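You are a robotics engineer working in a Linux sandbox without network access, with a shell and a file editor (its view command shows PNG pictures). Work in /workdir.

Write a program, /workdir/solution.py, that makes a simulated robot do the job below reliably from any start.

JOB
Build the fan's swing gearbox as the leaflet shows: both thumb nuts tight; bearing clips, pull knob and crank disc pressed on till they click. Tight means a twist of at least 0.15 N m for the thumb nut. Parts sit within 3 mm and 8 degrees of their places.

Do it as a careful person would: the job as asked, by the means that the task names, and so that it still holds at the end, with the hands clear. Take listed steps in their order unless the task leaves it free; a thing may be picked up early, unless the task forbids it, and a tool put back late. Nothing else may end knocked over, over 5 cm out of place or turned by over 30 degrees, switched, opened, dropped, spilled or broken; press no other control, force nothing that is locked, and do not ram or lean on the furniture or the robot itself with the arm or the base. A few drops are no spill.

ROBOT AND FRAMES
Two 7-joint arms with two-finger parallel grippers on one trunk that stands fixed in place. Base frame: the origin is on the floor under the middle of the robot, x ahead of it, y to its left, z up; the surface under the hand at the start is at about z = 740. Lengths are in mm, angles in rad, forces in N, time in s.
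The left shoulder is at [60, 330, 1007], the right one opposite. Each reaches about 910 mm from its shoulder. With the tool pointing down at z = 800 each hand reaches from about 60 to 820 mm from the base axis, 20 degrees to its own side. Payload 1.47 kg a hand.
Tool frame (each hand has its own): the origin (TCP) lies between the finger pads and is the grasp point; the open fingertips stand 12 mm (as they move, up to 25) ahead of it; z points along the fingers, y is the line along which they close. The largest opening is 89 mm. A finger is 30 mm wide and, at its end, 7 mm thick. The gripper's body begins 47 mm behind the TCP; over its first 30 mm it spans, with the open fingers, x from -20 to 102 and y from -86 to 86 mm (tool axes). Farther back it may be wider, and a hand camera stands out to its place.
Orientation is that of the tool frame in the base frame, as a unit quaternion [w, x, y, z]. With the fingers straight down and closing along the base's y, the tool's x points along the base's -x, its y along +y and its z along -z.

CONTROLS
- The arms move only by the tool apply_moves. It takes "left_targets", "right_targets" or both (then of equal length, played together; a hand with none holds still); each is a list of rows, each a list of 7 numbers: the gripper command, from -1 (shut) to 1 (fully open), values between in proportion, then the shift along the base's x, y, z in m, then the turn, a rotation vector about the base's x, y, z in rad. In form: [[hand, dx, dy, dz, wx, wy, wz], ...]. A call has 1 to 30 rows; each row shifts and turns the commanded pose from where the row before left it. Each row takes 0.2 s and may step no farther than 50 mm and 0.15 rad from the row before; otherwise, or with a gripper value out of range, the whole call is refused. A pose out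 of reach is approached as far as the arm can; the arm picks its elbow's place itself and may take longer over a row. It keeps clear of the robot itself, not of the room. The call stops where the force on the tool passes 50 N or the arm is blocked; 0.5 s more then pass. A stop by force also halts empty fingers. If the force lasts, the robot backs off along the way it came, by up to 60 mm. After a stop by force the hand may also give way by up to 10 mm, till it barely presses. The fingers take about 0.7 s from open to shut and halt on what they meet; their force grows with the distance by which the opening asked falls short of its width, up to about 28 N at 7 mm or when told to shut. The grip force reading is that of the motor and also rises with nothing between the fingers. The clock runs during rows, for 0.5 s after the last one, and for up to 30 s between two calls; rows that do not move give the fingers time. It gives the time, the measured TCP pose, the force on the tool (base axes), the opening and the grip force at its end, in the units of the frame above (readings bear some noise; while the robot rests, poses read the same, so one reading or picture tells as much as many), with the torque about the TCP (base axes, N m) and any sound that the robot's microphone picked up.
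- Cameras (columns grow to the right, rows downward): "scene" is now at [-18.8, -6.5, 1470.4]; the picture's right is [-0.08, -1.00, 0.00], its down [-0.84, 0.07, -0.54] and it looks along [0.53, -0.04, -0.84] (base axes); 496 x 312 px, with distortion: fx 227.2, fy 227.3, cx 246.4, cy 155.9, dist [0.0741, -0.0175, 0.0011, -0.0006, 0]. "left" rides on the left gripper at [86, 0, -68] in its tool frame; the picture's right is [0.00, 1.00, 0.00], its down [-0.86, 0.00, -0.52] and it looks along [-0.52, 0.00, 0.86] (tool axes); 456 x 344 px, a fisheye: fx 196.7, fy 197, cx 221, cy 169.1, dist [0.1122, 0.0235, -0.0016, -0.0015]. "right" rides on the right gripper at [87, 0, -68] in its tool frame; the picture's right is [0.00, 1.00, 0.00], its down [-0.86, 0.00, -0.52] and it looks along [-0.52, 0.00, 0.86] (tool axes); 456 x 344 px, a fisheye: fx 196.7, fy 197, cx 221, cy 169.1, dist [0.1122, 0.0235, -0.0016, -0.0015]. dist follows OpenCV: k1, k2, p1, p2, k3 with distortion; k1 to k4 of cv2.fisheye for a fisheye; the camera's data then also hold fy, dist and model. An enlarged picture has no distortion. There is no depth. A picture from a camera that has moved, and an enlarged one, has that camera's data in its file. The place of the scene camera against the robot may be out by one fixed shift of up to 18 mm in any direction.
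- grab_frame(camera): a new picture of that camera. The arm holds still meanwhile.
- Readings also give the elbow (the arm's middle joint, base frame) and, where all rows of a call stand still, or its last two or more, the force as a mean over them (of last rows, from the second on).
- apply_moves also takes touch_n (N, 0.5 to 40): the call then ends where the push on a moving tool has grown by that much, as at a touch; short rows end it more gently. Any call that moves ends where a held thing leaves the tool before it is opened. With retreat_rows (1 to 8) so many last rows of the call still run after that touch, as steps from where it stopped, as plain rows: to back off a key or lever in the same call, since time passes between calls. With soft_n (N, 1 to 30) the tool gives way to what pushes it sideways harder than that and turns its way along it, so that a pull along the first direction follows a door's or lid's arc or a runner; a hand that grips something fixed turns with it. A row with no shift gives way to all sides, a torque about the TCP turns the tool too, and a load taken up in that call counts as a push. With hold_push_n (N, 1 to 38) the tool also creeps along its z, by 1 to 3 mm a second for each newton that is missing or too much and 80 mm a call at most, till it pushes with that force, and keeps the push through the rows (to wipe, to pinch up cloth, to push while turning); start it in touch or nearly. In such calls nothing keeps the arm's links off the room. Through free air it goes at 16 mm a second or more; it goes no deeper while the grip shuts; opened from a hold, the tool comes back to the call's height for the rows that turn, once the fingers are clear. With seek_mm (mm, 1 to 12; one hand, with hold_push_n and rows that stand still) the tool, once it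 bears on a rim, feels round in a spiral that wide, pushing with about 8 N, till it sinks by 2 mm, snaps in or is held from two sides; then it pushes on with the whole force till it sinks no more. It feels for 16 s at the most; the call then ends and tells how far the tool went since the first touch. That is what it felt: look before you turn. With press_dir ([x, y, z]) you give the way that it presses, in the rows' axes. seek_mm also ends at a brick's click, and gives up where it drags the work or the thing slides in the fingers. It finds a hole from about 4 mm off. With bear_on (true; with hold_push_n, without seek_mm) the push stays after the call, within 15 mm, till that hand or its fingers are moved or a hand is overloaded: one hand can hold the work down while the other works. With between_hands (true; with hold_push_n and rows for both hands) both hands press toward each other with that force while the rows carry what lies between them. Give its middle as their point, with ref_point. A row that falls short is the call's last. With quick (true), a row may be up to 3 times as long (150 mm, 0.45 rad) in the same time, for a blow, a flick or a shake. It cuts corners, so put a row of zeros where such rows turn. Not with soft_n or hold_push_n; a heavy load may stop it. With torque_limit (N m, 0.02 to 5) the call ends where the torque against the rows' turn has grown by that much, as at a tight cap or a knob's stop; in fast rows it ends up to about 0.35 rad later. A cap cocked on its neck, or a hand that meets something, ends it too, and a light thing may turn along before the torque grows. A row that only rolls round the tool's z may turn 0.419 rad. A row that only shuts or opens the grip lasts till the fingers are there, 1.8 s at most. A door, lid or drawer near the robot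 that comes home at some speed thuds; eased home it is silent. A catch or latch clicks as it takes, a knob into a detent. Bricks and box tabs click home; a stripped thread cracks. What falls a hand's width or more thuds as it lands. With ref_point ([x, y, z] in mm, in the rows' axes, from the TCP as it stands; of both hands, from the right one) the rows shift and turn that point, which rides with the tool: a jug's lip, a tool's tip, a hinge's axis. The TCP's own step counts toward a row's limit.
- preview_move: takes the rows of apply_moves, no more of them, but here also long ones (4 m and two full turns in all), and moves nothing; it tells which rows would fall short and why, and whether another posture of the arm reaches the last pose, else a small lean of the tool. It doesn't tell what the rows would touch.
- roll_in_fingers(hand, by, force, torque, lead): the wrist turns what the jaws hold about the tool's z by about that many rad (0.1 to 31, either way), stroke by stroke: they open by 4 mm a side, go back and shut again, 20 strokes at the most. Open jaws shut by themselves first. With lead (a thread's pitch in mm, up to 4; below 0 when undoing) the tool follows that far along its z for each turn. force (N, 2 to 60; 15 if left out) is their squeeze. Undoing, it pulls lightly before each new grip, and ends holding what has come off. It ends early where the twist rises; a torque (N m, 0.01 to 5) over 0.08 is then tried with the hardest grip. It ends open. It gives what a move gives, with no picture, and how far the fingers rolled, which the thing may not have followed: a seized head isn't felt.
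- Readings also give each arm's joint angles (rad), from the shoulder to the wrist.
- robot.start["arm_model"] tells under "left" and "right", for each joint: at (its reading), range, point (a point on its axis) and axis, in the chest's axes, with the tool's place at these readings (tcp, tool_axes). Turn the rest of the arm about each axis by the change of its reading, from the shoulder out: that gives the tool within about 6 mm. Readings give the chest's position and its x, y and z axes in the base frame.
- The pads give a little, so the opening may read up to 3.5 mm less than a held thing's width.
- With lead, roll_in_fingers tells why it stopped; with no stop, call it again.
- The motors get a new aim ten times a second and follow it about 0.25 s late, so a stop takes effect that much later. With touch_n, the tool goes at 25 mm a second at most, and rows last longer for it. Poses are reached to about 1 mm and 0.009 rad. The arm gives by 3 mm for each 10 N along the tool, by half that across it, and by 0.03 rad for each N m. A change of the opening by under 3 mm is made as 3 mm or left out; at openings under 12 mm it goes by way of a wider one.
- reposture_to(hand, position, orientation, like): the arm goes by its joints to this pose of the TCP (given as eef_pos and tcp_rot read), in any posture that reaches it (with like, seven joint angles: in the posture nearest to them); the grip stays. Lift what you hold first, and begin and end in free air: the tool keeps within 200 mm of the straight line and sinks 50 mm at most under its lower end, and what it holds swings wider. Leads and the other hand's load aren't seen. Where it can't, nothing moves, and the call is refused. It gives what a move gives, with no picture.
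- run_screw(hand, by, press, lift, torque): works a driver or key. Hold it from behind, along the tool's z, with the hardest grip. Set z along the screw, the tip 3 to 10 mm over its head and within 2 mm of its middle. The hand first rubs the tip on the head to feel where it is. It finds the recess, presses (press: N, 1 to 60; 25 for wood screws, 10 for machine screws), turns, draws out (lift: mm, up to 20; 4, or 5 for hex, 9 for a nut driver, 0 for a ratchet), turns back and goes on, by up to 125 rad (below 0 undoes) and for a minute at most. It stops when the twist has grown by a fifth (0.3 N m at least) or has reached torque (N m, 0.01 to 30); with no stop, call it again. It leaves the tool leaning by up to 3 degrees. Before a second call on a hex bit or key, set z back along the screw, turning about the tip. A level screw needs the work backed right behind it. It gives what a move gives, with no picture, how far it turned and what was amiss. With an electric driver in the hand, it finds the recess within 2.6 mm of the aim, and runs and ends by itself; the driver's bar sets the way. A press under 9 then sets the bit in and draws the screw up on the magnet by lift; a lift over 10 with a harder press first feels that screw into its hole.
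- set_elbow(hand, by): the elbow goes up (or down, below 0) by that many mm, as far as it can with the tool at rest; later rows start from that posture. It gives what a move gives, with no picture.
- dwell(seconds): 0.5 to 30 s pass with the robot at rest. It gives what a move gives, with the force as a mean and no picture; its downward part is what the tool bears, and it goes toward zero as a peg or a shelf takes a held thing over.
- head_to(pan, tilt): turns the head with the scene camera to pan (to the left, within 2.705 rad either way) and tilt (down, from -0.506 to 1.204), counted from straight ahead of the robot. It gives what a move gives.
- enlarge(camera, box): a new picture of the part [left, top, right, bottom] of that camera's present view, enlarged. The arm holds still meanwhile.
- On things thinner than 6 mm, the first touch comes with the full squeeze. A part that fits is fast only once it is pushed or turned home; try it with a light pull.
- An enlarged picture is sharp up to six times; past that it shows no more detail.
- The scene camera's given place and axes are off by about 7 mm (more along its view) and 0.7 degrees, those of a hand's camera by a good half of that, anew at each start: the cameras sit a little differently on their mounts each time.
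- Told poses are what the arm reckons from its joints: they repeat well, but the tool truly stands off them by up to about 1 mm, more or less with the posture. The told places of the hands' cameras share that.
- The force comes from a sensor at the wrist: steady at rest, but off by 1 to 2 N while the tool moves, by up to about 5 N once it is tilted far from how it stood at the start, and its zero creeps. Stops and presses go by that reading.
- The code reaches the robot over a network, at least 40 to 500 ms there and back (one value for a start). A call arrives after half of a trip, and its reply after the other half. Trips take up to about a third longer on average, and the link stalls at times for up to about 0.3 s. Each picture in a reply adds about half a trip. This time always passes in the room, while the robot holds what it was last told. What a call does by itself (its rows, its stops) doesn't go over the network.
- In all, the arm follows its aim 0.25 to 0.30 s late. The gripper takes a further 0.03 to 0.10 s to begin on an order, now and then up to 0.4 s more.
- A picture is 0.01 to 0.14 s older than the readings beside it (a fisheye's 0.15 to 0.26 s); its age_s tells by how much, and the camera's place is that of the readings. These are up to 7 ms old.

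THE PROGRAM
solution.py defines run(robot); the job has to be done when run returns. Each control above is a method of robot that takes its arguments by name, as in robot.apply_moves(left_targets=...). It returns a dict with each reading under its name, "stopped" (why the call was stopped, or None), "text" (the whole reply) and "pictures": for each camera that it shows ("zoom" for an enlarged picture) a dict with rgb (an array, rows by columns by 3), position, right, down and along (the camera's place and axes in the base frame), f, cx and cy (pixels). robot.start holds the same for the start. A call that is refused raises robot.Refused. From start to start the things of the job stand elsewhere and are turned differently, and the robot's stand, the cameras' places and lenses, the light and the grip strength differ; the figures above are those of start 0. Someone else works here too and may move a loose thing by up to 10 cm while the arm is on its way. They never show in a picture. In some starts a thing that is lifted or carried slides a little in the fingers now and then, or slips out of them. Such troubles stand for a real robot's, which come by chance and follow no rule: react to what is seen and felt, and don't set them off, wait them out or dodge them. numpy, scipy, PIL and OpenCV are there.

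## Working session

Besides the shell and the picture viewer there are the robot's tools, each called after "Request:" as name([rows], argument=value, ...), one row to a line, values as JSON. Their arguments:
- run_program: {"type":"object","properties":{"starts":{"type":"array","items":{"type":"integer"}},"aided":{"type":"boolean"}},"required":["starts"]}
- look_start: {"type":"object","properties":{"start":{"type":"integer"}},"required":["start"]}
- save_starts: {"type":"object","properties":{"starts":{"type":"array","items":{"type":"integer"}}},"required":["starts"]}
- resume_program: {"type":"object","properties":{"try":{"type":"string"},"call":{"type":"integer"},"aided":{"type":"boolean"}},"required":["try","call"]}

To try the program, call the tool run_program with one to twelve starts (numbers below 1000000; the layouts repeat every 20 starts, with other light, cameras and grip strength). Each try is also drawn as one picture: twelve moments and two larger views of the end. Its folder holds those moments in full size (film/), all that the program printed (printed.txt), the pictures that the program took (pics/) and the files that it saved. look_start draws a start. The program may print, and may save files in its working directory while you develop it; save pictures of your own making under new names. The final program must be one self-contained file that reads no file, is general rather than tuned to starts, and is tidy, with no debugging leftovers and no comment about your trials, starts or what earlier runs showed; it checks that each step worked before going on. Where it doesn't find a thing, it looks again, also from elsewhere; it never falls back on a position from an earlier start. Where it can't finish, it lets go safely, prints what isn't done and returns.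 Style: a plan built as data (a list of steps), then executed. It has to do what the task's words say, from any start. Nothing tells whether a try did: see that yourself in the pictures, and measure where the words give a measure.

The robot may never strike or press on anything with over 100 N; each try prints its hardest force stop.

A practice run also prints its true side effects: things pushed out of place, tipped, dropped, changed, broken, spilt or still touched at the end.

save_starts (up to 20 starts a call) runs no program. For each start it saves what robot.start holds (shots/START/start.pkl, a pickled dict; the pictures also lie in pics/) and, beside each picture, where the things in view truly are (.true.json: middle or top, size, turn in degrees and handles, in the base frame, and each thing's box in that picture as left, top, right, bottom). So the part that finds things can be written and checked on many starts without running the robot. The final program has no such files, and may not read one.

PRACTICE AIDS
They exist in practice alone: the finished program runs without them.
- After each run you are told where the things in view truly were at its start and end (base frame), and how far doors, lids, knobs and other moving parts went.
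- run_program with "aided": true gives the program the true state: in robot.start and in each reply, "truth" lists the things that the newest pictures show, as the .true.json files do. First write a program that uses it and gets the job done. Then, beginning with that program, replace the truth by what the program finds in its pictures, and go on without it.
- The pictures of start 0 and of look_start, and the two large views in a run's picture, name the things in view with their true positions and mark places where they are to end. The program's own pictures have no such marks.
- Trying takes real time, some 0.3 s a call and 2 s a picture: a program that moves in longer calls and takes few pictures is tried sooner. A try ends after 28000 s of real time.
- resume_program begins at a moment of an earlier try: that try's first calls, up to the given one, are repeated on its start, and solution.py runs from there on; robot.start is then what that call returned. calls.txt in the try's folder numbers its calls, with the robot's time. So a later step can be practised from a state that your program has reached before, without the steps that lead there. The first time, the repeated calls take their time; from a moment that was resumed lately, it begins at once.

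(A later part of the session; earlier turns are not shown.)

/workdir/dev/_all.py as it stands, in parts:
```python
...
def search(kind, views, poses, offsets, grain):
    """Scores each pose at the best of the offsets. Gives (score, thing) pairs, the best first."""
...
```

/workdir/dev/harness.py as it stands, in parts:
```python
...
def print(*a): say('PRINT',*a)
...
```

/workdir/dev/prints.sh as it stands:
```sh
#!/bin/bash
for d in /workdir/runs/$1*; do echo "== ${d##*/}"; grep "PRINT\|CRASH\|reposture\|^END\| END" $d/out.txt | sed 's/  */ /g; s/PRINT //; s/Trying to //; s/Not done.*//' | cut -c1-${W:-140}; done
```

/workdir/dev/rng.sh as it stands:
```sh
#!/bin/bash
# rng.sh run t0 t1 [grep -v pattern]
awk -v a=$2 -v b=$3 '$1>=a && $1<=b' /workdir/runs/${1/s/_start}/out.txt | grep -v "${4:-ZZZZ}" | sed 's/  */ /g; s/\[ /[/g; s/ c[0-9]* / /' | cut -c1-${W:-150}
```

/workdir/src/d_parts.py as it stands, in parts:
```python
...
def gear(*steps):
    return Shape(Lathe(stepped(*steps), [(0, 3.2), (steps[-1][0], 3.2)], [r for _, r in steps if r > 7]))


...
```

Request:
run_program(starts=[162,169,175,178,167,179,165,174,170,172], aided=true)

```text
start 162: the program ran to its end; ended at 2108 s after 929 calls; force stops 0; side effects: none; picture: runs/029_start162/film.png
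truly, at the start (base frame, mm): steel worm middle [694.0, 261.0, 745.0], turned -5.0 degrees; long steel axle middle [612.0, 209.0, 775.0], turned -90.0 degrees; short brass axle middle [612.0, 121.0, 765.0], turned -90.0 degrees; long steel axle middle [612.0, 165.0, 775.0], turned -90.0 degrees; white worm wheel middle [410.0, -7.0, 756.0], turned -66.0 degrees; yellow double gear middle [567.0, 135.0, 760.0], turned 158.0 degrees; gear spacer middle [648.0, 88.0, 756.0], turned 60.0 degrees; large red gear middle [402.0, -195.0, 757.0], turned -90.0 degrees; clutch sleeve middle [505.0, -356.0, 752.0], turned 93.0 degrees; gear cover middle [610.0, -355.0, 761.0], turned 171.0 degrees; bearing clip middle [412.0, 222.0, 752.0], turned -107.0 degrees; bearing clip middle [515.0, 216.0, 752.0], turned -55.0 degrees; thumb nut middle [510.0, -246.0, 754.0], turned -46.0 degrees; thumb nut middle [440.0, -350.0, 754.0], turned -7.0 degrees; pull knob middle [378.0, -65.0, 758.0], turned 64.0 degrees; crank disc middle [600.0, -156.0, 757.0], turned -80.0 degrees
truly, at the end (base frame, mm): steel worm middle [538.0, -6.0, 762.0], turned 89.0 degrees; long steel axle middle [536.0, -78.0, 777.0], turned -35.0 degrees; short brass axle middle [537.0, -51.0, 767.0], turned 94.0 degrees; long steel axle middle [537.0, -27.0, 777.0], turned 41.0 degrees; white worm wheel middle [537.0, -27.0, 766.0], turned 73.0 degrees; yellow double gear middle [537.0, -51.0, 770.0], turned -18.0 degrees; gear spacer middle [537.0, -78.0, 766.0], turned 154.0 degrees; large red gear middle [537.0, -78.0, 779.0], turned 177.0 degrees; gear cover middle [537.0, -53.0, 776.0], turned -91.0 degrees; bearing clip middle [519.0, -6.0, 768.0], turned 89.0 degrees; bearing clip middle [557.0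, -7.0, 768.0], turned 89.0 degrees; thumb nut middle [538.0, 18.0, 795.0], turned 31.0 degrees; thumb nut middle [535.0, -124.0, 795.0], turned -153.0 degrees; pull knob middle [537.0, -27.0, 804.0], turned 54.0 degrees; crank disc middle [536.0, -78.0, 798.0], turned -91.0 degrees; white plug middle [593.0, 525.0, 746.0], turned 90.0 degrees

start 169: the program ran to its end; ended at 2143 s after 927 calls; force stops 0; side effects: none; picture: runs/029_start169/film.png
truly, at the start (base frame, mm): steel worm middle [390.0, 151.0, 753.0], turned -151.0 degrees; long steel axle middle [662.0, 209.0, 775.0], turned -90.0 degrees; long steel axle middle [662.0, 165.0, 775.0], turned -90.0 degrees; white worm wheel middle [380.0, -126.0, 756.0], turned 91.0 degrees; yellow double gear middle [458.0, 315.0, 760.0], turned 52.0 degrees; gear spacer middle [363.0, 211.0, 748.0], turned -110.0 degrees; large red gear middle [452.0, -195.0, 757.0], turned -90.0 degrees; gear cover middle [717.0, -32.0, 761.0], turned 89.0 degrees; bearing clip middle [544.0, 334.0, 752.0], turned -160.0 degrees; bearing clip middle [406.0, 225.0, 752.0], turned -66.0 degrees; thumb nut middle [526.0, -395.0, 754.0], turned -45.0 degrees; thumb nut middle [585.0, -176.0, 754.0], turned 66.0 degrees; pull knob middle [444.0, -400.0, 758.0], turned -12.0 degrees; crank disc middle [499.0, -107.0, 757.0], turned 35.0 degrees; blue work board middle [552.0, -50.0, 750.0], turned -90.0 degrees; gear case middle [587.0, -50.0, 774.0], turned -90.0 degrees
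truly, at the end (base frame, mm): steel worm middle [587.0, -4.0, 762.0], turned -91.0 degrees; long steel axle middle [587.0, -76.0, 777.0], turned 78.0 degrees; white worm wheel middle [587.0, -25.0, 766.0], turned -132.0 degrees; yellow double gear middle [587.0, -49.0, 770.0], turned 89.0 degrees; gear spacer middle [587.0, -76.0, 766.0], turned -29.0 degrees; large red gear middle [587.0, -76.0, 779.0], turned -72.0 degrees; gear cover middle [587.0, -50.0, 776.0], turned 89.0 degrees; bearing clip middle [569.0, -4.0, 768.0], turned 88.0 degrees; bearing clip middle [607.0, -5.0, 768.0], turned 89.0 degrees; thumb nut middle [586.0, -122.0, 795.0], turned 35.0 degrees; thumb nut middle [588.0, 20.0, 795.0], turned 23.0 degrees; pull knob middle [587.0, -26.0, 804.0], turned -49.0 degrees; crank disc middle [587.0, -77.0, 798.0], turned -92.0 degrees; white plug middle [643.0, 525.0, 746.0], turned 90.0 degrees; red plug middle [643.0, 483.0, 746.0], turned 90.0 degrees; purple plug middle [643.0, 441.0, 746.0], turned 90.0 degrees

start 175: the program ran to its end; ended at 2314 s after 1003 calls; force stops 0; side effects: none; picture: runs/029_start175/film.png
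truly, at the start (base frame, mm): steel worm middle [417.0, 92.0, 753.0], turned -71.0 degrees; long steel axle middle [562.0, 259.0, 775.0], turned -90.0 degrees; long steel axle middle [562.0, 215.0, 775.0], turned -90.0 degrees; white worm wheel middle [616.0, 170.0, 756.0], turned 177.0 degrees; yellow double gear middle [450.0, 176.0, 760.0], turned -153.0 degrees; gear spacer middle [624.0, 52.0, 756.0], turned 122.0 degrees; large red gear middle [352.0, -145.0, 757.0], turned -90.0 degrees; clutch sleeve middle [633.0, -88.0, 749.0], turned 57.0 degrees; gear cover middle [488.0, -323.0, 761.0], turned 58.0 degrees; bearing clip middle [499.0, 401.0, 746.0], turned 175.0 degrees; bearing clip middle [617.0, 122.0, 752.0], turned 43.0 degrees; thumb nut middle [513.0, -195.0, 754.0], turned -20.0 degrees; thumb nut middle [597.0, -256.0, 754.0], turned 125.0 degrees; pull knob middle [310.0, -349.0, 758.0], turned -3.0 degrees; crank disc middle [575.0, -97.0, 757.0], turned 82.0 degrees; gear case middle [487.0, 0.0, 774.0], turned -90.0 degrees
truly, at the end (base frame, mm): steel worm middle [487.0, 47.0, 762.0], turned -91.0 degrees; long steel axle middle [486.0, -25.0, 777.0], turned -155.0 degrees; long steel axle middle [486.0, 26.0, 777.0], turned -76.0 degrees; white worm wheel middle [486.0, 26.0, 766.0], turned -176.0 degrees; yellow double gear middle [486.0, 2.0, 770.0], turned 117.0 degrees; gear spacer middle [486.0, -25.0, 766.0], turned -59.0 degrees; large red gear middle [486.0, -25.0, 779.0], turned 101.0 degrees; clutch sleeve middle [486.0, 26.0, 779.0], turned 1.0 degrees; gear cover middle [487.0, 1.0, 776.0], turned -90.0 degrees; bearing clip middle [467.0, 47.0, 768.0], turned 90.0 degrees; bearing clip middle [505.0, 47.0, 768.0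], turned -90.0 degrees; thumb nut middle [487.0, 72.0, 795.0], turned -168.0 degrees; thumb nut middle [486.0, -70.0, 795.0], turned 133.0 degrees; pull knob middle [486.0, 26.0, 804.0], turned -36.0 degrees; crank disc middle [486.0, -25.0, 798.0], turned -90.0 degrees; white plug middle [543.0, 575.0, 746.0], turned 90.0 degrees

start 178: the program ran to its end; ended at 706 s after 343 calls; force stops 0; side effects: none; picture: runs/029_start178/film.png
truly, at the start (base frame, mm): steel worm middle [637.0, 303.0, 753.0], turned 13.0 degrees; long steel axle middle [612.0, 259.0, 775.0], turned -90.0 degrees; long steel axle middle [612.0, 215.0, 775.0], turned -90.0 degrees; white worm wheel middle [407.0, 350.0, 756.0], turned -67.0 degrees; yellow double gear middle [620.0, 26.0, 760.0], turned -68.0 degrees; gear spacer middle [334.0, 280.0, 756.0], turned -59.0 degrees; large red gear middle [402.0, -145.0, 757.0], turned -90.0 degrees; clutch sleeve middle [662.0, -274.0, 752.0], turned -40.0 degrees; gear cover middle [425.0, 3.0, 761.0], turned -109.0 degrees; bearing clip middle [528.0, 343.0, 752.0], turned -88.0 degrees; bearing clip middle [315.0, 243.0, 744.0], turned 33.0 degrees; thumb nut middle [637.0, -239.0, 754.0], turned 88.0 degrees; thumb nut middle [313.0, -236.0, 746.0], turned 45.0 degrees; pull knob middle [572.0, -275.0, 758.0], turned 1.0 degrees; crank disc middle [444.0, -356.0, 757.0], turned 164.0 degrees; gear case middle [537.0, 0.0, 774.0], turned -90.0 degrees
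truly, at the end (base frame, mm): steel worm middle [537.0, 47.0, 762.0], turned 90.0 degrees; long steel axle middle [612.0, 215.0, 775.0], turned -90.0 degrees; white worm wheel middle [407.0, 350.0, 756.0], turned -67.0 degrees; yellow double gear middle [620.0, 26.0, 760.0], turned -68.0 degrees; gear spacer middle [334.0, 280.0, 756.0], turned -59.0 degrees; large red gear middle [402.0, -145.0, 757.0], turned -90.0 degrees; clutch sleeve middle [662.0, -274.0, 752.0], turned -40.0 degrees; gear cover middle [425.0, 3.0, 761.0], turned -109.0 degrees; bearing clip middle [556.0, 47.0, 768.0], turned -90.0 degrees; bearing clip middle [315.0, 243.0, 744.0], turned 33.0 degrees; thumb nut middle [637.0, -239.0, 754.0], turned 88.0 degrees; thumb nut middle [313.0, -236.0, 746.0], turned 45.0 degrees; pull knob middle [572.0, -273.0, 758.0], turned 91.0 degrees; crank disc middle [444.0, -356.0, 757.0], turned 164.0 degrees; white plug middle [593.0, 575.0, 746.0], turned 90.0 degrees; red plug middle [593.0, 533.0, 746.0], turned 90.0 degrees

start 167: the program ran to its end; ended at 1062 s after 525 calls; force stops 0; side effects: none; picture: runs/029_start167/film.png
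truly, at the start (base frame, mm): steel worm middle [714.0, -4.0, 753.0], turned -176.0 degrees; long steel axle middle [712.0, 309.0, 775.0], turned -90.0 degrees; long steel axle middle [712.0, 265.0, 775.0], turned -90.0 degrees; white worm wheel middle [413.0, 43.0, 753.0], turned -164.0 degrees; yellow double gear middle [431.0, 227.0, 760.0], turned 103.0 degrees; gear spacer middle [701.0, 176.0, 756.0], turned 54.0 degrees; large red gear middle [502.0, -95.0, 757.0], turned -90.0 degrees; gear cover middle [626.0, -263.0, 761.0], turned 77.0 degrees; bearing clip middle [501.0, 148.0, 752.0], turned -117.0 degrees; bearing clip middle [498.0, 66.0, 752.0], turned -61.0 degrees; thumb nut middle [473.0, -234.0, 754.0], turned 118.0 degrees; thumb nut middle [759.0, -87.0, 754.0], turned -34.0 degrees; pull knob middle [424.0, -166.0, 758.0], turned -146.0 degrees; crank disc middle [538.0, -337.0, 757.0], turned -53.0 degrees; blue work board middle [602.0, 50.0, 750.0], turned -90.0 degrees; gear case middle [637.0, 50.0, 774.0], turned -90.0 degrees
truly, at the end (base frame, mm): steel worm middle [639.0, 97.0, 762.0], turned -90.0 degrees; long steel axle middle [712.0, 309.0, 775.0], turned -90.0 degrees; long steel axle middle [638.0, 75.0, 777.0], turned 43.0 degrees; white worm wheel middle [413.0, 43.0, 753.0], turned -164.0 degrees; yellow double gear middle [431.0, 227.0, 760.0], turned 103.0 degrees; gear spacer middle [701.0, 176.0, 756.0], turned 54.0 degrees; large red gear middle [502.0, -95.0, 757.0], turned -90.0 degrees; gear cover middle [626.0, -263.0, 761.0], turned 77.0 degrees; bearing clip middle [657.0, 96.0, 768.0], turned -90.0 degrees; bearing clip middle [619.0, 96.0, 768.0], turned 90.0 degrees; thumb nut middle [473.0, -234.0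, 754.0], turned 118.0 degrees; thumb nut middle [759.0, -87.0, 754.0], turned -34.0 degrees; pull knob middle [425.0, -168.0, 758.0], turned -73.0 degrees; crank disc middle [538.0, -337.0, 757.0], turned -53.0 degrees; purple plug middle [693.0, 541.0, 746.0], turned 90.0 degrees; red plug middle [693.0, 583.0, 746.0], turned 90.0 degrees

start 179: the program ran to its end; ended at 2002 s after 849 calls; force stops 0; side effects: none; picture: runs/029_start179/film.png
truly, at the start (base frame, mm): steel worm middle [507.0, 22.0, 753.0], turned 110.0 degrees; long steel axle middle [712.0, 259.0, 775.0], turned -90.0 degrees; long steel axle middle [712.0, 215.0, 775.0], turned -90.0 degrees; white worm wheel middle [499.0, 350.0, 756.0], turned -164.0 degrees; yellow double gear middle [452.0, 116.0, 760.0], turned 65.0 degrees; gear spacer middle [582.0, 193.0, 756.0], turned 173.0 degrees; large red gear middle [502.0, -145.0, 757.0], turned -90.0 degrees; clutch sleeve middle [453.0, -327.0, 752.0], turned -115.0 degrees; gear cover middle [765.0, -69.0, 761.0], turned -100.0 degrees; bearing clip middle [646.0, 338.0, 752.0], turned -116.0 degrees; bearing clip middle [510.0, -37.0, 752.0], turned -49.0 degrees; thumb nut middle [413.0, -23.0, 746.0], turned 104.0 degrees; thumb nut middle [414.0, -208.0, 746.0], turned 7.0 degrees; pull knob middle [549.0, -234.0, 758.0], turned 0.0 degrees; crank disc middle [637.0, -154.0, 757.0], turned -44.0 degrees; blue work board middle [602.0, 0.0, 750.0], turned -90.0 degrees
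truly, at the end (base frame, mm): steel worm middle [637.0, 45.0, 762.0], turned -91.0 degrees; long steel axle middle [634.0, -27.0, 777.0], turned 29.0 degrees; white worm wheel middle [636.0, 24.0, 766.0], turned 74.0 degrees; yellow double gear middle [635.0, 0.0, 770.0], turned 171.0 degrees; gear spacer middle [635.0, -27.0, 766.0], turned -9.0 degrees; large red gear middle [635.0, -27.0, 779.0], turned 38.0 degrees; clutch sleeve middle [636.0, 24.0, 779.0], turned -130.0 degrees; gear cover middle [635.0, -2.0, 776.0], turned -92.0 degrees; bearing clip middle [617.0, 45.0, 768.0], turned -92.0 degrees; bearing clip middle [655.0, 44.0, 768.0], turned -91.0 degrees; thumb nut middle [637.0, 69.0, 795.0], turned 4.0 degrees; thumb nut middle [633.0, -73.0, 795.0], turned 160.0 degrees; pull knob middle [636.0, 24.0, 804.0], turned -65.0 degrees; crank disc middle [634.0, -27.0, 798.0], turned -90.0 degrees; white plug middle [693.0, 575.0, 746.0], turned 90.0 degrees; red plug middle [693.0, 533.0, 746.0], turned 90.0 degrees

start 165: the program ran to its end; ended at 2097 s after 1000 calls; force stops 0; side effects: none; picture: runs/029_start165/film.png
truly, at the start (base frame, mm): steel worm middle [556.0, -49.0, 753.0], turned 106.0 degrees; long steel axle middle [512.0, 259.0, 775.0], turned -90.0 degrees; short brass axle middle [512.0, 171.0, 765.0], turned -90.0 degrees; long steel axle middle [512.0, 215.0, 775.0], turned -90.0 degrees; white worm wheel middle [406.0, -160.0, 756.0], turned -163.0 degrees; yellow double gear middle [293.0, 48.0, 760.0], turned 162.0 degrees; gear spacer middle [553.0, 165.0, 756.0], turned 36.0 degrees; large red gear middle [302.0, -145.0, 757.0], turned -90.0 degrees; clutch sleeve middle [386.0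, 113.0, 752.0], turned 77.0 degrees; gear cover middle [284.0, -69.0, 761.0], turned 9.0 degrees; bearing clip middle [287.0, 278.0, 752.0], turned -117.0 degrees; bearing clip middle [280.0, 346.0, 752.0], turned -126.0 degrees; thumb nut middle [560.0, -214.0, 754.0], turned 166.0 degrees; thumb nut middle [545.0, -121.0, 754.0], turned -16.0 degrees; pull knob middle [499.0, -7.0, 758.0], turned 168.0 degrees; crank disc middle [427.0, -246.0, 757.0], turned -172.0 degrees
truly, at the end (base frame, mm): steel worm middle [435.0, 49.0, 762.0], turned -95.0 degrees; long steel axle middle [429.0, -23.0, 777.0], turned 90.0 degrees; long steel axle middle [433.0, 28.0, 777.0], turned 44.0 degrees; white worm wheel middle [433.0, 28.0, 766.0], turned -36.0 degrees; yellow double gear middle [431.0, 4.0, 770.0], turned 67.0 degrees; gear spacer middle [429.0, -23.0, 766.0], turned 11.0 degrees; large red gear middle [429.0, -23.0, 779.0], turned -140.0 degrees; clutch sleeve middle [434.0, 28.0, 779.0], turned -69.0 degrees; gear cover middle [432.0, 3.0, 776.0], turned -95.0 degrees; bearing clip middle [454.0, 47.0, 768.0], turned 85.0 degrees; bearing clip middle [416.0, 50.0, 768.0], turned 85.0 degrees; thumb nut middle [425.0, -68.0, 795.0], turned -116.0 degrees; thumb nut middle [437.0, 73.0, 795.0], turned 67.0 degrees; pull knob middle [433.0, 28.0, 804.0], turned -45.0 degrees; crank disc middle [429.0, -23.0, 798.0], turned -95.0 degrees; white plug middle [493.0, 575.0, 746.0], turned 90.0 degrees

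start 174: the program ran to its end; ended at 1991 s after 890 calls; force stops 0; side effects: none; picture: runs/029_start174/film.png
truly, at the start (base frame, mm): steel worm middle [360.0, -4.0, 753.0], turned 109.0 degrees; long steel axle middle [612.0, 259.0, 775.0], turned -90.0 degrees; long steel axle middle [612.0, 215.0, 775.0], turned -90.0 degrees; white worm wheel middle [456.0, 80.0, 756.0], turned -60.0 degrees; yellow double gear middle [441.0, -28.0, 760.0], turned 180.0 degrees; gear spacer middle [636.0, 22.0, 756.0], turned 69.0 degrees; large red gear middle [402.0, -145.0, 757.0], turned -90.0 degrees; clutch sleeve middle [454.0, -313.0, 752.0], turned 36.0 degrees; gear cover middle [603.0, -147.0, 761.0], turned 168.0 degrees; bearing clip middle [313.0, 231.0, 746.0], turned -47.0 degrees; bearing clip middle [449.0, 150.0, 752.0], turned -23.0 degrees; thumb nut middle [336.0, -186.0, 754.0], turned 118.0 degrees; thumb nut middle [353.0, 78.0, 754.0], turned 71.0 degrees; pull knob middle [469.0, -183.0, 758.0], turned -100.0 degrees; crank disc middle [377.0, -337.0, 757.0], turned -8.0 degrees; blue work board middle [502.0, 0.0, 750.0], turned -90.0 degrees
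truly, at the end (base frame, mm): steel worm middle [538.0, 46.0, 762.0], turned 90.0 degrees; long steel axle middle [538.0, -25.0, 777.0], turned 40.0 degrees; white worm wheel middle [538.0, 25.0, 766.0], turned 44.0 degrees; yellow double gear middle [538.0, 1.0, 770.0], turned -128.0 degrees; large red gear middle [538.0, -25.0, 779.0], turned -115.0 degrees; clutch sleeve middle [538.0, 26.0, 779.0], turned -70.0 degrees; gear cover middle [537.0, 1.0, 776.0], turned 90.0 degrees; bearing clip middle [519.0, 47.0, 768.0], turned 90.0 degrees; bearing clip middle [557.0, 46.0, 768.0], turned -89.0 degrees; thumb nut middle [537.0, -71.0, 795.0], turned -172.0 degrees; thumb nut middle [538.0, 71.0, 795.0], turned 103.0 degrees; pull knob middle [538.0, 26.0, 804.0], turned -43.0 degrees; crank disc middle [538.0, -25.0, 798.0], turned -90.0 degrees; white plug middle [593.0, 575.0, 746.0], turned 90.0 degrees; red plug middle [593.0, 533.0, 746.0], turned 90.0 degrees; purple plug middle [593.0, 491.0, 746.0], turned 90.0 degrees

start 170: the program ran to its end; ended at 1818 s after 892 calls; force stops 0; side effects: none; picture: runs/029_start170/film.png
truly, at the start (base frame, mm): steel worm middle [337.0, 48.0, 753.0], turned -90.0 degrees; long steel axle middle [612.0, 259.0, 775.0], turned -90.0 degrees; long steel axle middle [612.0, 215.0, 775.0], turned -90.0 degrees; white worm wheel middle [662.0, 128.0, 756.0], turned 10.0 degrees; yellow double gear middle [622.0, 8.0, 760.0], turned -170.0 degrees; gear spacer middle [478.0, 291.0, 756.0], turned -64.0 degrees; large red gear middle [402.0, -145.0, 757.0], turned -90.0 degrees; clutch sleeve middle [482.0, -119.0, 752.0], turned -98.0 degrees; gear cover middle [529.0, -346.0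, 761.0], turned -14.0 degrees; bearing clip middle [474.0, -75.0, 752.0], turned 135.0 degrees; bearing clip middle [531.0, 189.0, 752.0], turned 5.0 degrees; thumb nut middle [593.0, 130.0, 754.0], turned -1.0 degrees; thumb nut middle [425.0, -97.0, 754.0], turned -145.0 degrees; pull knob middle [610.0, -80.0, 758.0], turned -84.0 degrees; crank disc middle [360.0, -328.0, 757.0], turned -86.0 degrees; blue work board middle [502.0, 0.0, 750.0], turned -90.0 degrees
truly, at the end (base frame, mm): steel worm middle [536.0, 51.0, 762.0], turned 78.0 degrees; long steel axle middle [521.0, -20.0, 777.0], turned -151.0 degrees; white worm wheel middle [531.0, 30.0, 766.0], turned 154.0 degrees; yellow double gear middle [526.0, 7.0, 770.0], turned 89.0 degrees; gear spacer middle [521.0, -20.0, 766.0], turned 64.0 degrees; large red gear middle [521.0, -20.0, 779.0], turned 99.0 degrees; clutch sleeve middle [531.0, 30.0, 779.0], turned -11.0 degrees; gear cover middle [526.0, 6.0, 776.0], turned 78.0 degrees; bearing clip middle [517.0, 54.0, 768.0], turned -102.0 degrees; bearing clip middle [554.0, 47.0, 768.0], turned 78.0 degrees; thumb nut middle [541.0, 75.0, 795.0], turned 30.0 degrees; thumb nut middle [511.0, -64.0, 795.0], turned 179.0 degrees; pull knob middle [531.0, 30.0, 804.0], turned -46.0 degrees; crank disc middle [521.0, -20.0, 798.0], turned -103.0 degrees; white plug middle [593.0, 575.0, 746.0], turned 90.0 degrees; red plug middle [593.0, 533.0, 746.0], turned 90.0 degrees

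start 172: the program ran to its end; ended at 2126 s after 907 calls; force stops 0; side effects: none; picture: runs/029_start172/film.png
truly, at the start (base frame, mm): steel worm middle [346.0, 89.0, 753.0], turned 3.0 degrees; long steel axle middle [612.0, 309.0, 775.0], turned -90.0 degrees; short brass axle middle [612.0, 221.0, 765.0], turned -90.0 degrees; long steel axle middle [612.0, 265.0, 775.0], turned -90.0 degrees; white worm wheel middle [661.0, 300.0, 756.0], turned -168.0 degrees; yellow double gear middle [452.0, 384.0, 760.0], turned -89.0 degrees; gear spacer middle [361.0, 301.0, 756.0], turned 72.0 degrees; large red gear middle [402.0, -95.0, 757.0], turned -90.0 degrees; clutch sleeve middle [350.0, -177.0, 752.0], turned -17.0 degrees; gear cover middle [616.0, -151.0, 761.0], turned 16.0 degrees; bearing clip middle [409.0, -42.0, 752.0], turned 166.0 degrees; bearing clip middle [445.0, 149.0, 752.0], turned 88.0 degrees; thumb nut middle [536.0, -283.0, 754.0], turned 22.0 degrees; thumb nut middle [449.0, 25.0, 754.0], turned -106.0 degrees; pull knob middle [599.0, 52.0, 758.0], turned -32.0 degrees; crank disc middle [427.0, -209.0, 757.0], turned 78.0 degrees
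truly, at the end (base frame, mm): steel worm middle [539.0, 97.0, 762.0], turned -90.0 degrees; long steel axle middle [538.0, 25.0, 777.0], turned -106.0 degrees; white worm wheel middle [538.0, 76.0, 766.0], turned -61.0 degrees; yellow double gear middle [538.0, 52.0, 770.0], turned -48.0 degrees; gear spacer middle [537.0, 25.0, 766.0], turned -110.0 degrees; large red gear middle [537.0, 24.0, 779.0], turned 105.0 degrees; clutch sleeve middle [538.0, 76.0, 779.0], turned -34.0 degrees; gear cover middle [538.0, 50.0, 776.0], turned 90.0 degrees; bearing clip middle [519.0, 97.0, 768.0], turned 90.0 degrees; bearing clip middle [557.0, 96.0, 768.0], turned 90.0 degrees; thumb nut middle [537.0, -21.0, 795.0], turned 58.0 degrees; thumb nut middle [538.0, 121.0, 795.0], turned 50.0 degrees; pull knob middle [538.0, 76.0, 804.0], turned 142.0 degrees; crank disc middle [537.0, 25.0, 798.0], turned -90.0 degrees; purple plug middle [593.0, 541.0, 746.0], turned 90.0 degrees; red plug middle [593.0, 583.0, 746.0], turned 90.0 degrees
```

```bash
cd /workdir && cp -r src bak/src_029 && dev/prints.sh 029 | cut -c1-200; grep -h "ROLL" runs/029_start170/out.txt runs/029_start165/out.txt | sed -e "s/'force': 20, //; s/, 'lead': 1//" | cut -c1-260; for f in runs/029*/out.txt; do echo $f $(grep -h "opening 2[12]\.[0-9] asked 15" $f | awk '{print $NF}'); done
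```

```text
== 029_start162
 566 c250 v79 put on the first bearing clip: the bearing clip slipped from the fingers.
1116 c552 v158 put on the spacer: the gear spacer slipped from the fingers.
1337 c667 v189 put on the cover: the gear cover is not where it was.
2108 c929 v249 END real 2910 cpu 259
== 029_start165
 606 c287 v87 put on the first bearing clip: the bearing clip slipped from the fingers.
 716 c353 v102 reposture_to left aim [ 380. 280. 1060.] yaw 144 tilt -0 is [ 379.8 280. 1060.2] yaw 144 tilt -0 [ 1.41 -0.92 -0.79 2.21 -0.6
 731 c362 v102 put on the second bearing clip: the left hand does not get to its goal.
1031 c541 v149 put on the worm wheel: the white worm wheel is not where it was.
1681 c840 v219 tighten the first thumb nut: the gearbox is not where it was.
2096 c1000 v261 END real 2994 cpu 299
== 029_start167
 438 c181 v63 lay the worm in its bearings: the steel worm is not where it was.
 903 c439 v122 put in the second steel axle: the long steel axle is not where it was.
 938 c458 v130 put in the second steel axle: the long steel axle is not where it was.
 974 c477 v138 put in the second steel axle: the long steel axle is not where it was.
1011 c498 v146 put in the second steel axle: the long steel axle is not where it was.
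1051 c521 v154 put in the second steel axle: the long steel axle is not where it was.
1051 c521 v154 Stopped: 5 attempts to put in the second steel axle failed. 
1062 c525 v154 END real 1350 cpu 186
== 029_start169
 456 c190 v63 lay the worm in its bearings: the steel worm is not where it was.
2143 c927 v244 END real 2884 cpu 257
== 029_start170
1818 c892 v233 END real 2624 cpu 265
== 029_start172
 755 c341 v101 put in the brass axle: the short brass axle slipped from the fingers.
1126 c539 v154 put on the spacer: the gear spacer slipped from the fingers.
2125 c907 v247 END real 2942 cpu 243
== 029_start174
1239 c632 v178 put on the cover: the gear cover is not where it was.
1990 c890 v238 END real 2803 cpu 265
== 029_start175
1008 c467 v134 put on the worm wheel: the white worm wheel slipped from the fingers.
1714 c758 v206 put on the second thumb nut: the thumb nut slipped from the fingers.
1758 c783 v212 put on the second thumb nut: the thumb nut slipped from the fingers.
2035 c857 v231 put on the pull knob: the pull knob slipped from the fingers.
2314 c1003 v262 END real 3103 cpu 273
== 029_start178
 470 c221 v70 reposture_to left aim [ 380. 280. 1060.] yaw 6 tilt -0 is [ 379.8 280.4 1059.1] yaw 6 tilt 0 [-2.26 0.64 2.61 2.25 -0.31 1.47 
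 612 c301 v87 put on the second bearing clip: there is no way to grip the bearing clip.
 626 c310 v90 put on the second bearing clip: there is no way to grip the bearing clip.
 650 c323 v93 put on the second bearing clip: there is no way to grip the bearing clip.
 670 c332 v96 put on the second bearing clip: there is no way to grip the bearing clip.
 687 c339 v99 put on the second bearing clip: there is no way to grip the bearing clip.
 687 c339 v99 Stopped: 5 attempts to put on the second bearing clip failed. 
 706 c343 v99 END real 980 cpu 162
== 029_start179
2002 c849 v233 END real 2758 cpu 283
1359 c735 v196 ROLL {'hand': 'left', 'by': 18.0, 'torque': 0.185.0} ['fingers rolled: 17.994', 'strokes: 7'] [-0.03, 0.09, -0.01] [539.2, 71.6, 820.7] ['fingers rolled']
1420 c736 v196 ROLL {'hand': 'left', 'by': 17.875270645214307, 'torque': 0.185.0} ['fingers rolled: 17.872', 'strokes: 7'] [-0.01, 0.16, -0.01] [539.3, 73.0, 818.4] ['fingers rolled']
1442 c737 v196 ROLL {'hand': 'left', 'by': 3.0, 'torque': 0.185.0} ['fingers rolled: 1.745', 'strokes: 3', 'stopped: the twist at the wrist rose to the torque asked for'] [-0.03, 0.15, -0.01] [539.7, 74.1, 818.7] ['fingers rolled']
1569 c787 v209 ROLL {'hand': 'left', 'by': 18.0, 'torque': 0.185.0} ['fingers rolled: 17.994', 'strokes: 7'] [0.03, 0.11, -0.01] [513.2, -65.6, 821.2] ['fingers rolled']
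1629 c788 v209 ROLL {'hand': 'left', 'by': 18.0, 'torque': 0.185.0} ['fingers rolled: 17.994', 'strokes: 7'] [0.06, 0.15, -0.01] [512.4, -64.1, 819.9] ['fingers rolled']
1650 c789 v209 ROLL {'hand': 'left', 'by': 3.0, 'torque': 0.185.0} ['fingers rolled: 1.571', 'strokes: 3', 'stopped: the twist at the wrist rose to the torque asked for'] [0.06, 0.14, 0.0] [511.1, -64.4, 820.0] ['fingers rolled']
1593 c833 v217 ROLL {'hand': 'left', 'by': 18.0, 'torque': 0.185.0} ['fingers rolled: 17.994', 'strokes: 7'] [-0.02, 0.12, 0.05] [438.2, 72.6, 818.7] ['fingers rolled']
1654 c834 v217 ROLL {'hand': 'left', 'by': 18.0, 'torque': 0.185.0} ['fingers rolled: 17.994', 'strokes: 7'] [-0.04, 0.12, 0.05] [437.9, 73.7, 815.1] ['fingers rolled']
1675 c835 v217 ROLL {'hand': 'left', 'by': 3.0, 'torque': 0.185.0} ['fingers rolled: 1.449', 'strokes: 3', 'stopped: the twist at the wrist rose to the torque asked for'] [-0.02, 0.08, 0.06] [437.2, 74.2, 814.9] ['fingers rolled']
1722 c857 v224 ROLL {'hand': 'left', 'by': 3.0, 'torque': 0.185.0} ['fingers rolled: 0.017', 'strokes: 2', 'stopped: the twist at the wrist rose to the torque asked for'] [0.01, 0.08, 0.06] [437.2, 74.8, 816.8] ['fingers rolled']
1850 c901 v237 ROLL {'hand': 'right', 'by': 18.0, 'torque': 0.185.0} ['fingers rolled: 17.994', 'strokes: 7'] [-0.08, 0.15, 0.02] [424.2, -67.7, 821.3] ['fingers rolled']
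1919 c902 v237 ROLL {'hand': 'right', 'by': 18.0, 'torque': 0.185.0} ['fingers rolled: 17.994', 'strokes: 7'] [-0.04, 0.17, 0.02] [424.1, -68.2, 819.0] ['fingers rolled']
1933 c903 v237 ROLL {'hand': 'right', 'by': 3.0, 'torque': 0.185.0} ['fingers rolled: 1.414', 'strokes: 3', 'stopped: the twist at the wrist rose to the torque asked for'] [-0.07, 0.22, 0.01] [423.8, -68.3, 818.7] ['fingers rolled']
runs/029_start162/out.txt 27.1 27.4
runs/029_start165/out.txt 26.5 27.0
runs/029_start167/out.txt
runs/029_start169/out.txt 17.6 16.5
runs/029_start170/out.txt 16.7 16.5
runs/029_start172/out.txt 16.3 16.0
runs/029_start174/out.txt 16.8 16.8
runs/029_start175/out.txt 26.5 27.7 27.0 27.5
runs/029_start178/out.txt
runs/029_start179/out.txt 16.2 18.2
```

```bash
cd /workdir && cat > dev/drift.py <<'EOF'
import re,sys,glob,numpy as np
for f in sorted(glob.glob('/workdir/runs/%s*/out.txt'%sys.argv[1].replace('s','_start'))):
    last=None; step=''; out=[]
    for r in open(f):
        if 'STEP' in r: step=r.split('STEP')[1].split('real')[0]
        m=re.search(r'track \w+ gear(?:box| case) .* yaw (\S+) err .* moved \[(.*)\]',r)
        if m:
            y=float(m[1]); d=np.array(m[2].split(),float)
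            if last is not None and (abs(y-last)>1.5 or np.hypot(*d[:2])>3): out.append('%s%s %.0fdeg %.0fmm'%(r[:5],step,y-last,np.hypot(*d[:2])))
            last=y
    print(f[14:-8],out)
EOF
python3 dev/drift.py 029; dev/rng.sh 029s167 880 945 | cut -c1-200; dev/rng.sh 029s165 1675 1700 | cut -c1-200 | head -8; grep -h "set_elbow\|reposture" runs/029_start165/out.txt runs/029_start178/out.txt | cut -c1-200
```

```text
029_start162 ['1412  put on the cover  1deg 4mm']
029_start165 ['1448  put on the cover  -0deg 8mm', '1686  tighten the first thumb nut  -4deg 7mm']
029_start167 []
029_start169 ['1454  put on the cover  -0deg 6mm']
029_start170 ['1222  put on the cover  -0deg 7mm', '1447  tighten the first thumb nut  -9deg 11mm', '1447  tighten the first thumb nut  7deg 2mm', '1475  put on the second thumb nut  -7deg 1mm', '1656  tighten the second thumb nut  -2deg 3mm']
029_start172 ['1388  put on the cover  0deg 7mm']
029_start174 ['1304  put on the cover  -0deg 6mm']
029_start175 ['1449  put on the cover  0deg 6mm']
029_start178 []
029_start179 ['1339  put on the cover  -0deg 6mm']
 892 v121 track measure gearbox at [638.1 50. 773.8] lean 0 yaw -90.2 err [0.1 -0. -0.2] ev [0.72 0.98 3178.2 ] moved [0.24 -0.3 -0.5 ]
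 892 v121 track measure gearbox at [638.1 50. 775.2] lean 0 yaw -90.2 err [0.1 -0. -0.3] ev [0.75 0.98 3198.26] moved [0.23 -0.29 -0.53]
 892 v121 MEASURE long steel axle True miss [0. 0. -0.3] ang 0.4 ev [0.76 0.03 161.57] err [0.3 0.4 -1. ]
 892 v121 STEP put in the second steel axle real 1204 cpu 161
 892 v121 grasp long steel axle 0.63 left w6 o20 pitch -0 tip [0. 0. 36.5] tool [712.5 309.4 809.1] yaw 135 tilt 0 0.3s
 903 v122 track glance long steel axle at [712.3 308.9 775. ] lean 0 yaw -225.0 err [0.3 -0.1 -0. ] ev [0.85 0.72 53.11] moved [-0.24 -0.57 0. ]
 903 v122 PRINT Trying to put in the second steel axle: the long steel axle is not where it was.
 926 v129 locate long steel axle at [712.2 308.9 775. ] lean 0 yaw -251.7 err [0.2 -0.1 -0. ] ev [0.78 0.62 126.82] merit 7.8 OK 3.0s
 926 v129 grasp long steel axle 0.63 left w6 o20 pitch -0 tip [0. 0. 36.5] tool [712.2 308.9 809.1] yaw -87 tilt 0 0.4s
 938 v130 track glance long steel axle at [712.2 309.2 775. ] lean 0 yaw -86.7 err [0.2 0.2 -0. ] ev [0.82 0.71 53.56] moved [0.01 0.32 0. ]
 938 v130 PRINT Trying to put in the second steel axle: the long steel axle is not where it was.
 943 v131 track review gear spacer at [701.5 176.6 756.4] lean 0 yaw -191.2 err [0.5 0.6 0.4] ev [0.72 0.71 123.44] moved [0.09 0.39 0. ]
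1675 v217 STOPPED roll_in_fingers the twist at the wrist rose to the torque asked for
1675 v217 ROLL {'hand': 'left', 'by': 3.0, 'force': 20, 'torque': 0.185, 'lead': 1.0} ['fingers rolled: 1.449', 'strokes: 3', 'stopped: the twist at t
1681 v219 track measure gearbox at [437.2 2.3 776.1] lean 0 yaw -89.5 err ? ev [0.14 0.21 780.59] moved [-0.63 0.86 0.02]
1681 v219 track measure gearbox at [436.4 4. 776.2] lean 0 yaw -90.6 err ? ev [0.31 0.13 939.59] moved [-1.48 1.87 0.07]
1681 v219 PRINT Trying to tighten the first thumb nut: the gearbox is not where it was.
1686 v220 track review gearbox at [431.2 5.2 776.1] lean 0 yaw -95.1 err ? ev [0.82 0.89 683.26] moved [-6.7 3.01 0. ]
1686 v220 track review pull knob at [499.8 -4.4 758.4] lean 90 yaw -191.3 err [0.8 0.6 0.4] ev [0.68 0.89 236.34] moved [2.13 2.52 0. ]
1693 v222 track measure gearbox at [431.3 4.6 776.2] lean 0 yaw -95.1 err ? ev [0.68 0.85 561.27] moved [0.18 0.22 0.12]
 706 c345 v102 set_elbow left aim [267.4 355.4 843.3] yaw 144 tilt 45 is [278.6 355.8 844.1] yaw 144 tilt 23 [ 0.29 -2.02 -1.46  3.16 -1.32  1.63 -0.29] q7 -0.02
 708 c347 v102 set_elbow left aim [267.4 355.4 843.3] yaw 144 tilt 45 is [279.2 357.6 843.6] yaw 144 tilt 24 [ 0.27 -2.02 -1.47  3.16 -1.33  1.62 -0.31] q7 -0.02
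 710 c349 v102 set_elbow left aim [267.4 355.4 843.3] yaw 144 tilt 45 is [279.2 358.1 844.6] yaw 144 tilt 25 [ 0.24 -2.03 -1.49  3.16 -1.32  1.62 -0.33] q7 -0.02
 712 c351 v102 set_elbow left aim [267.4 355.4 843.3] yaw 144 tilt 45 is [280.2 358.3 845.5] yaw 144 tilt 26 [ 0.23 -2.03 -1.5   3.16 -1.32  1.62 -0.34] q7 -0.02
 716 c353 v102 reposture_to left aim [ 380.  280. 1060.] yaw 144 tilt -0 is [ 379.8  280.  1060.2] yaw 144 tilt -0 [ 1.41 -0.92 -0.79  2.21 -0.6   1.66  0.17] q7 -0.49
 725 c355 v102 set_elbow left aim [267.4 355.4 843.3] yaw 144 tilt 45 is [277.9 356.  844.6] yaw 144 tilt 23 [ 0.29 -2.02 -1.45  3.16 -1.31  1.62 -0.29] q7 -0.02
 727 c357 v102 set_elbow left aim [267.4 355.4 843.3] yaw 144 tilt 45 is [278.5 357.6 844.3] yaw 144 tilt 24 [ 0.27 -2.02 -1.46  3.16 -1.32  1.62 -0.3 ] q7 -0.02
 729 c359 v102 set_elbow left aim [267.4 355.4 843.3] yaw 144 tilt 45 is [278.6 357.2 845.3] yaw 143 tilt 25 [ 0.25 -2.02 -1.47  3.16 -1.31  1.62 -0.33] q7 -0.02
 730 c361 v102 set_elbow left aim [267.4 355.4 843.3] yaw 144 tilt 45 is [279.3 358.6 845.2] yaw 143 tilt 25 [ 0.23 -2.02 -1.49  3.16 -1.31  1.61 -0.35] q7 -0.02
 460 c213 v70 set_elbow left aim [597.7 345.8 840.4] yaw 3 tilt -0 is [598.7 340.9 841.9] yaw 8 tilt -0 [-3.06 -0.38  3.03  1.93  0.05  0.83 -3.06] q7 -2.78
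 462 c215 v70 set_elbow left aim [597.7 345.8 840.4] yaw 3 tilt -0 is [597.6 340.3 841.4] yaw 7 tilt -0 [-3.05 -0.37  3.02  1.94  0.04  0.83 -3.06] q7 -2.78
 464 c217 v70 set_elbow left aim [597.7 345.8 840.4] yaw 3 tilt -0 is [597.6 340.2 841.4] yaw 7 tilt -0 [-3.04 -0.37  3.02  1.94  0.03  0.83 -3.06] q7 -2.78
 465 c219 v70 set_elbow left aim [597.7 345.8 840.4] yaw 3 tilt -0 is [597.6 339.1 841.5] yaw 6 tilt -0 [-3.04 -0.37  3.02  1.94  0.03  0.83 -3.07] q7 -2.78
 470 c221 v70 reposture_to left aim [ 380.  280. 1060.] yaw 6 tilt -0 is [ 379.8  280.4 1059.1] yaw 6 tilt 0 [-2.26  0.64  2.61  2.25 -0.31  1.47 -2.56] q7 -2.71
```

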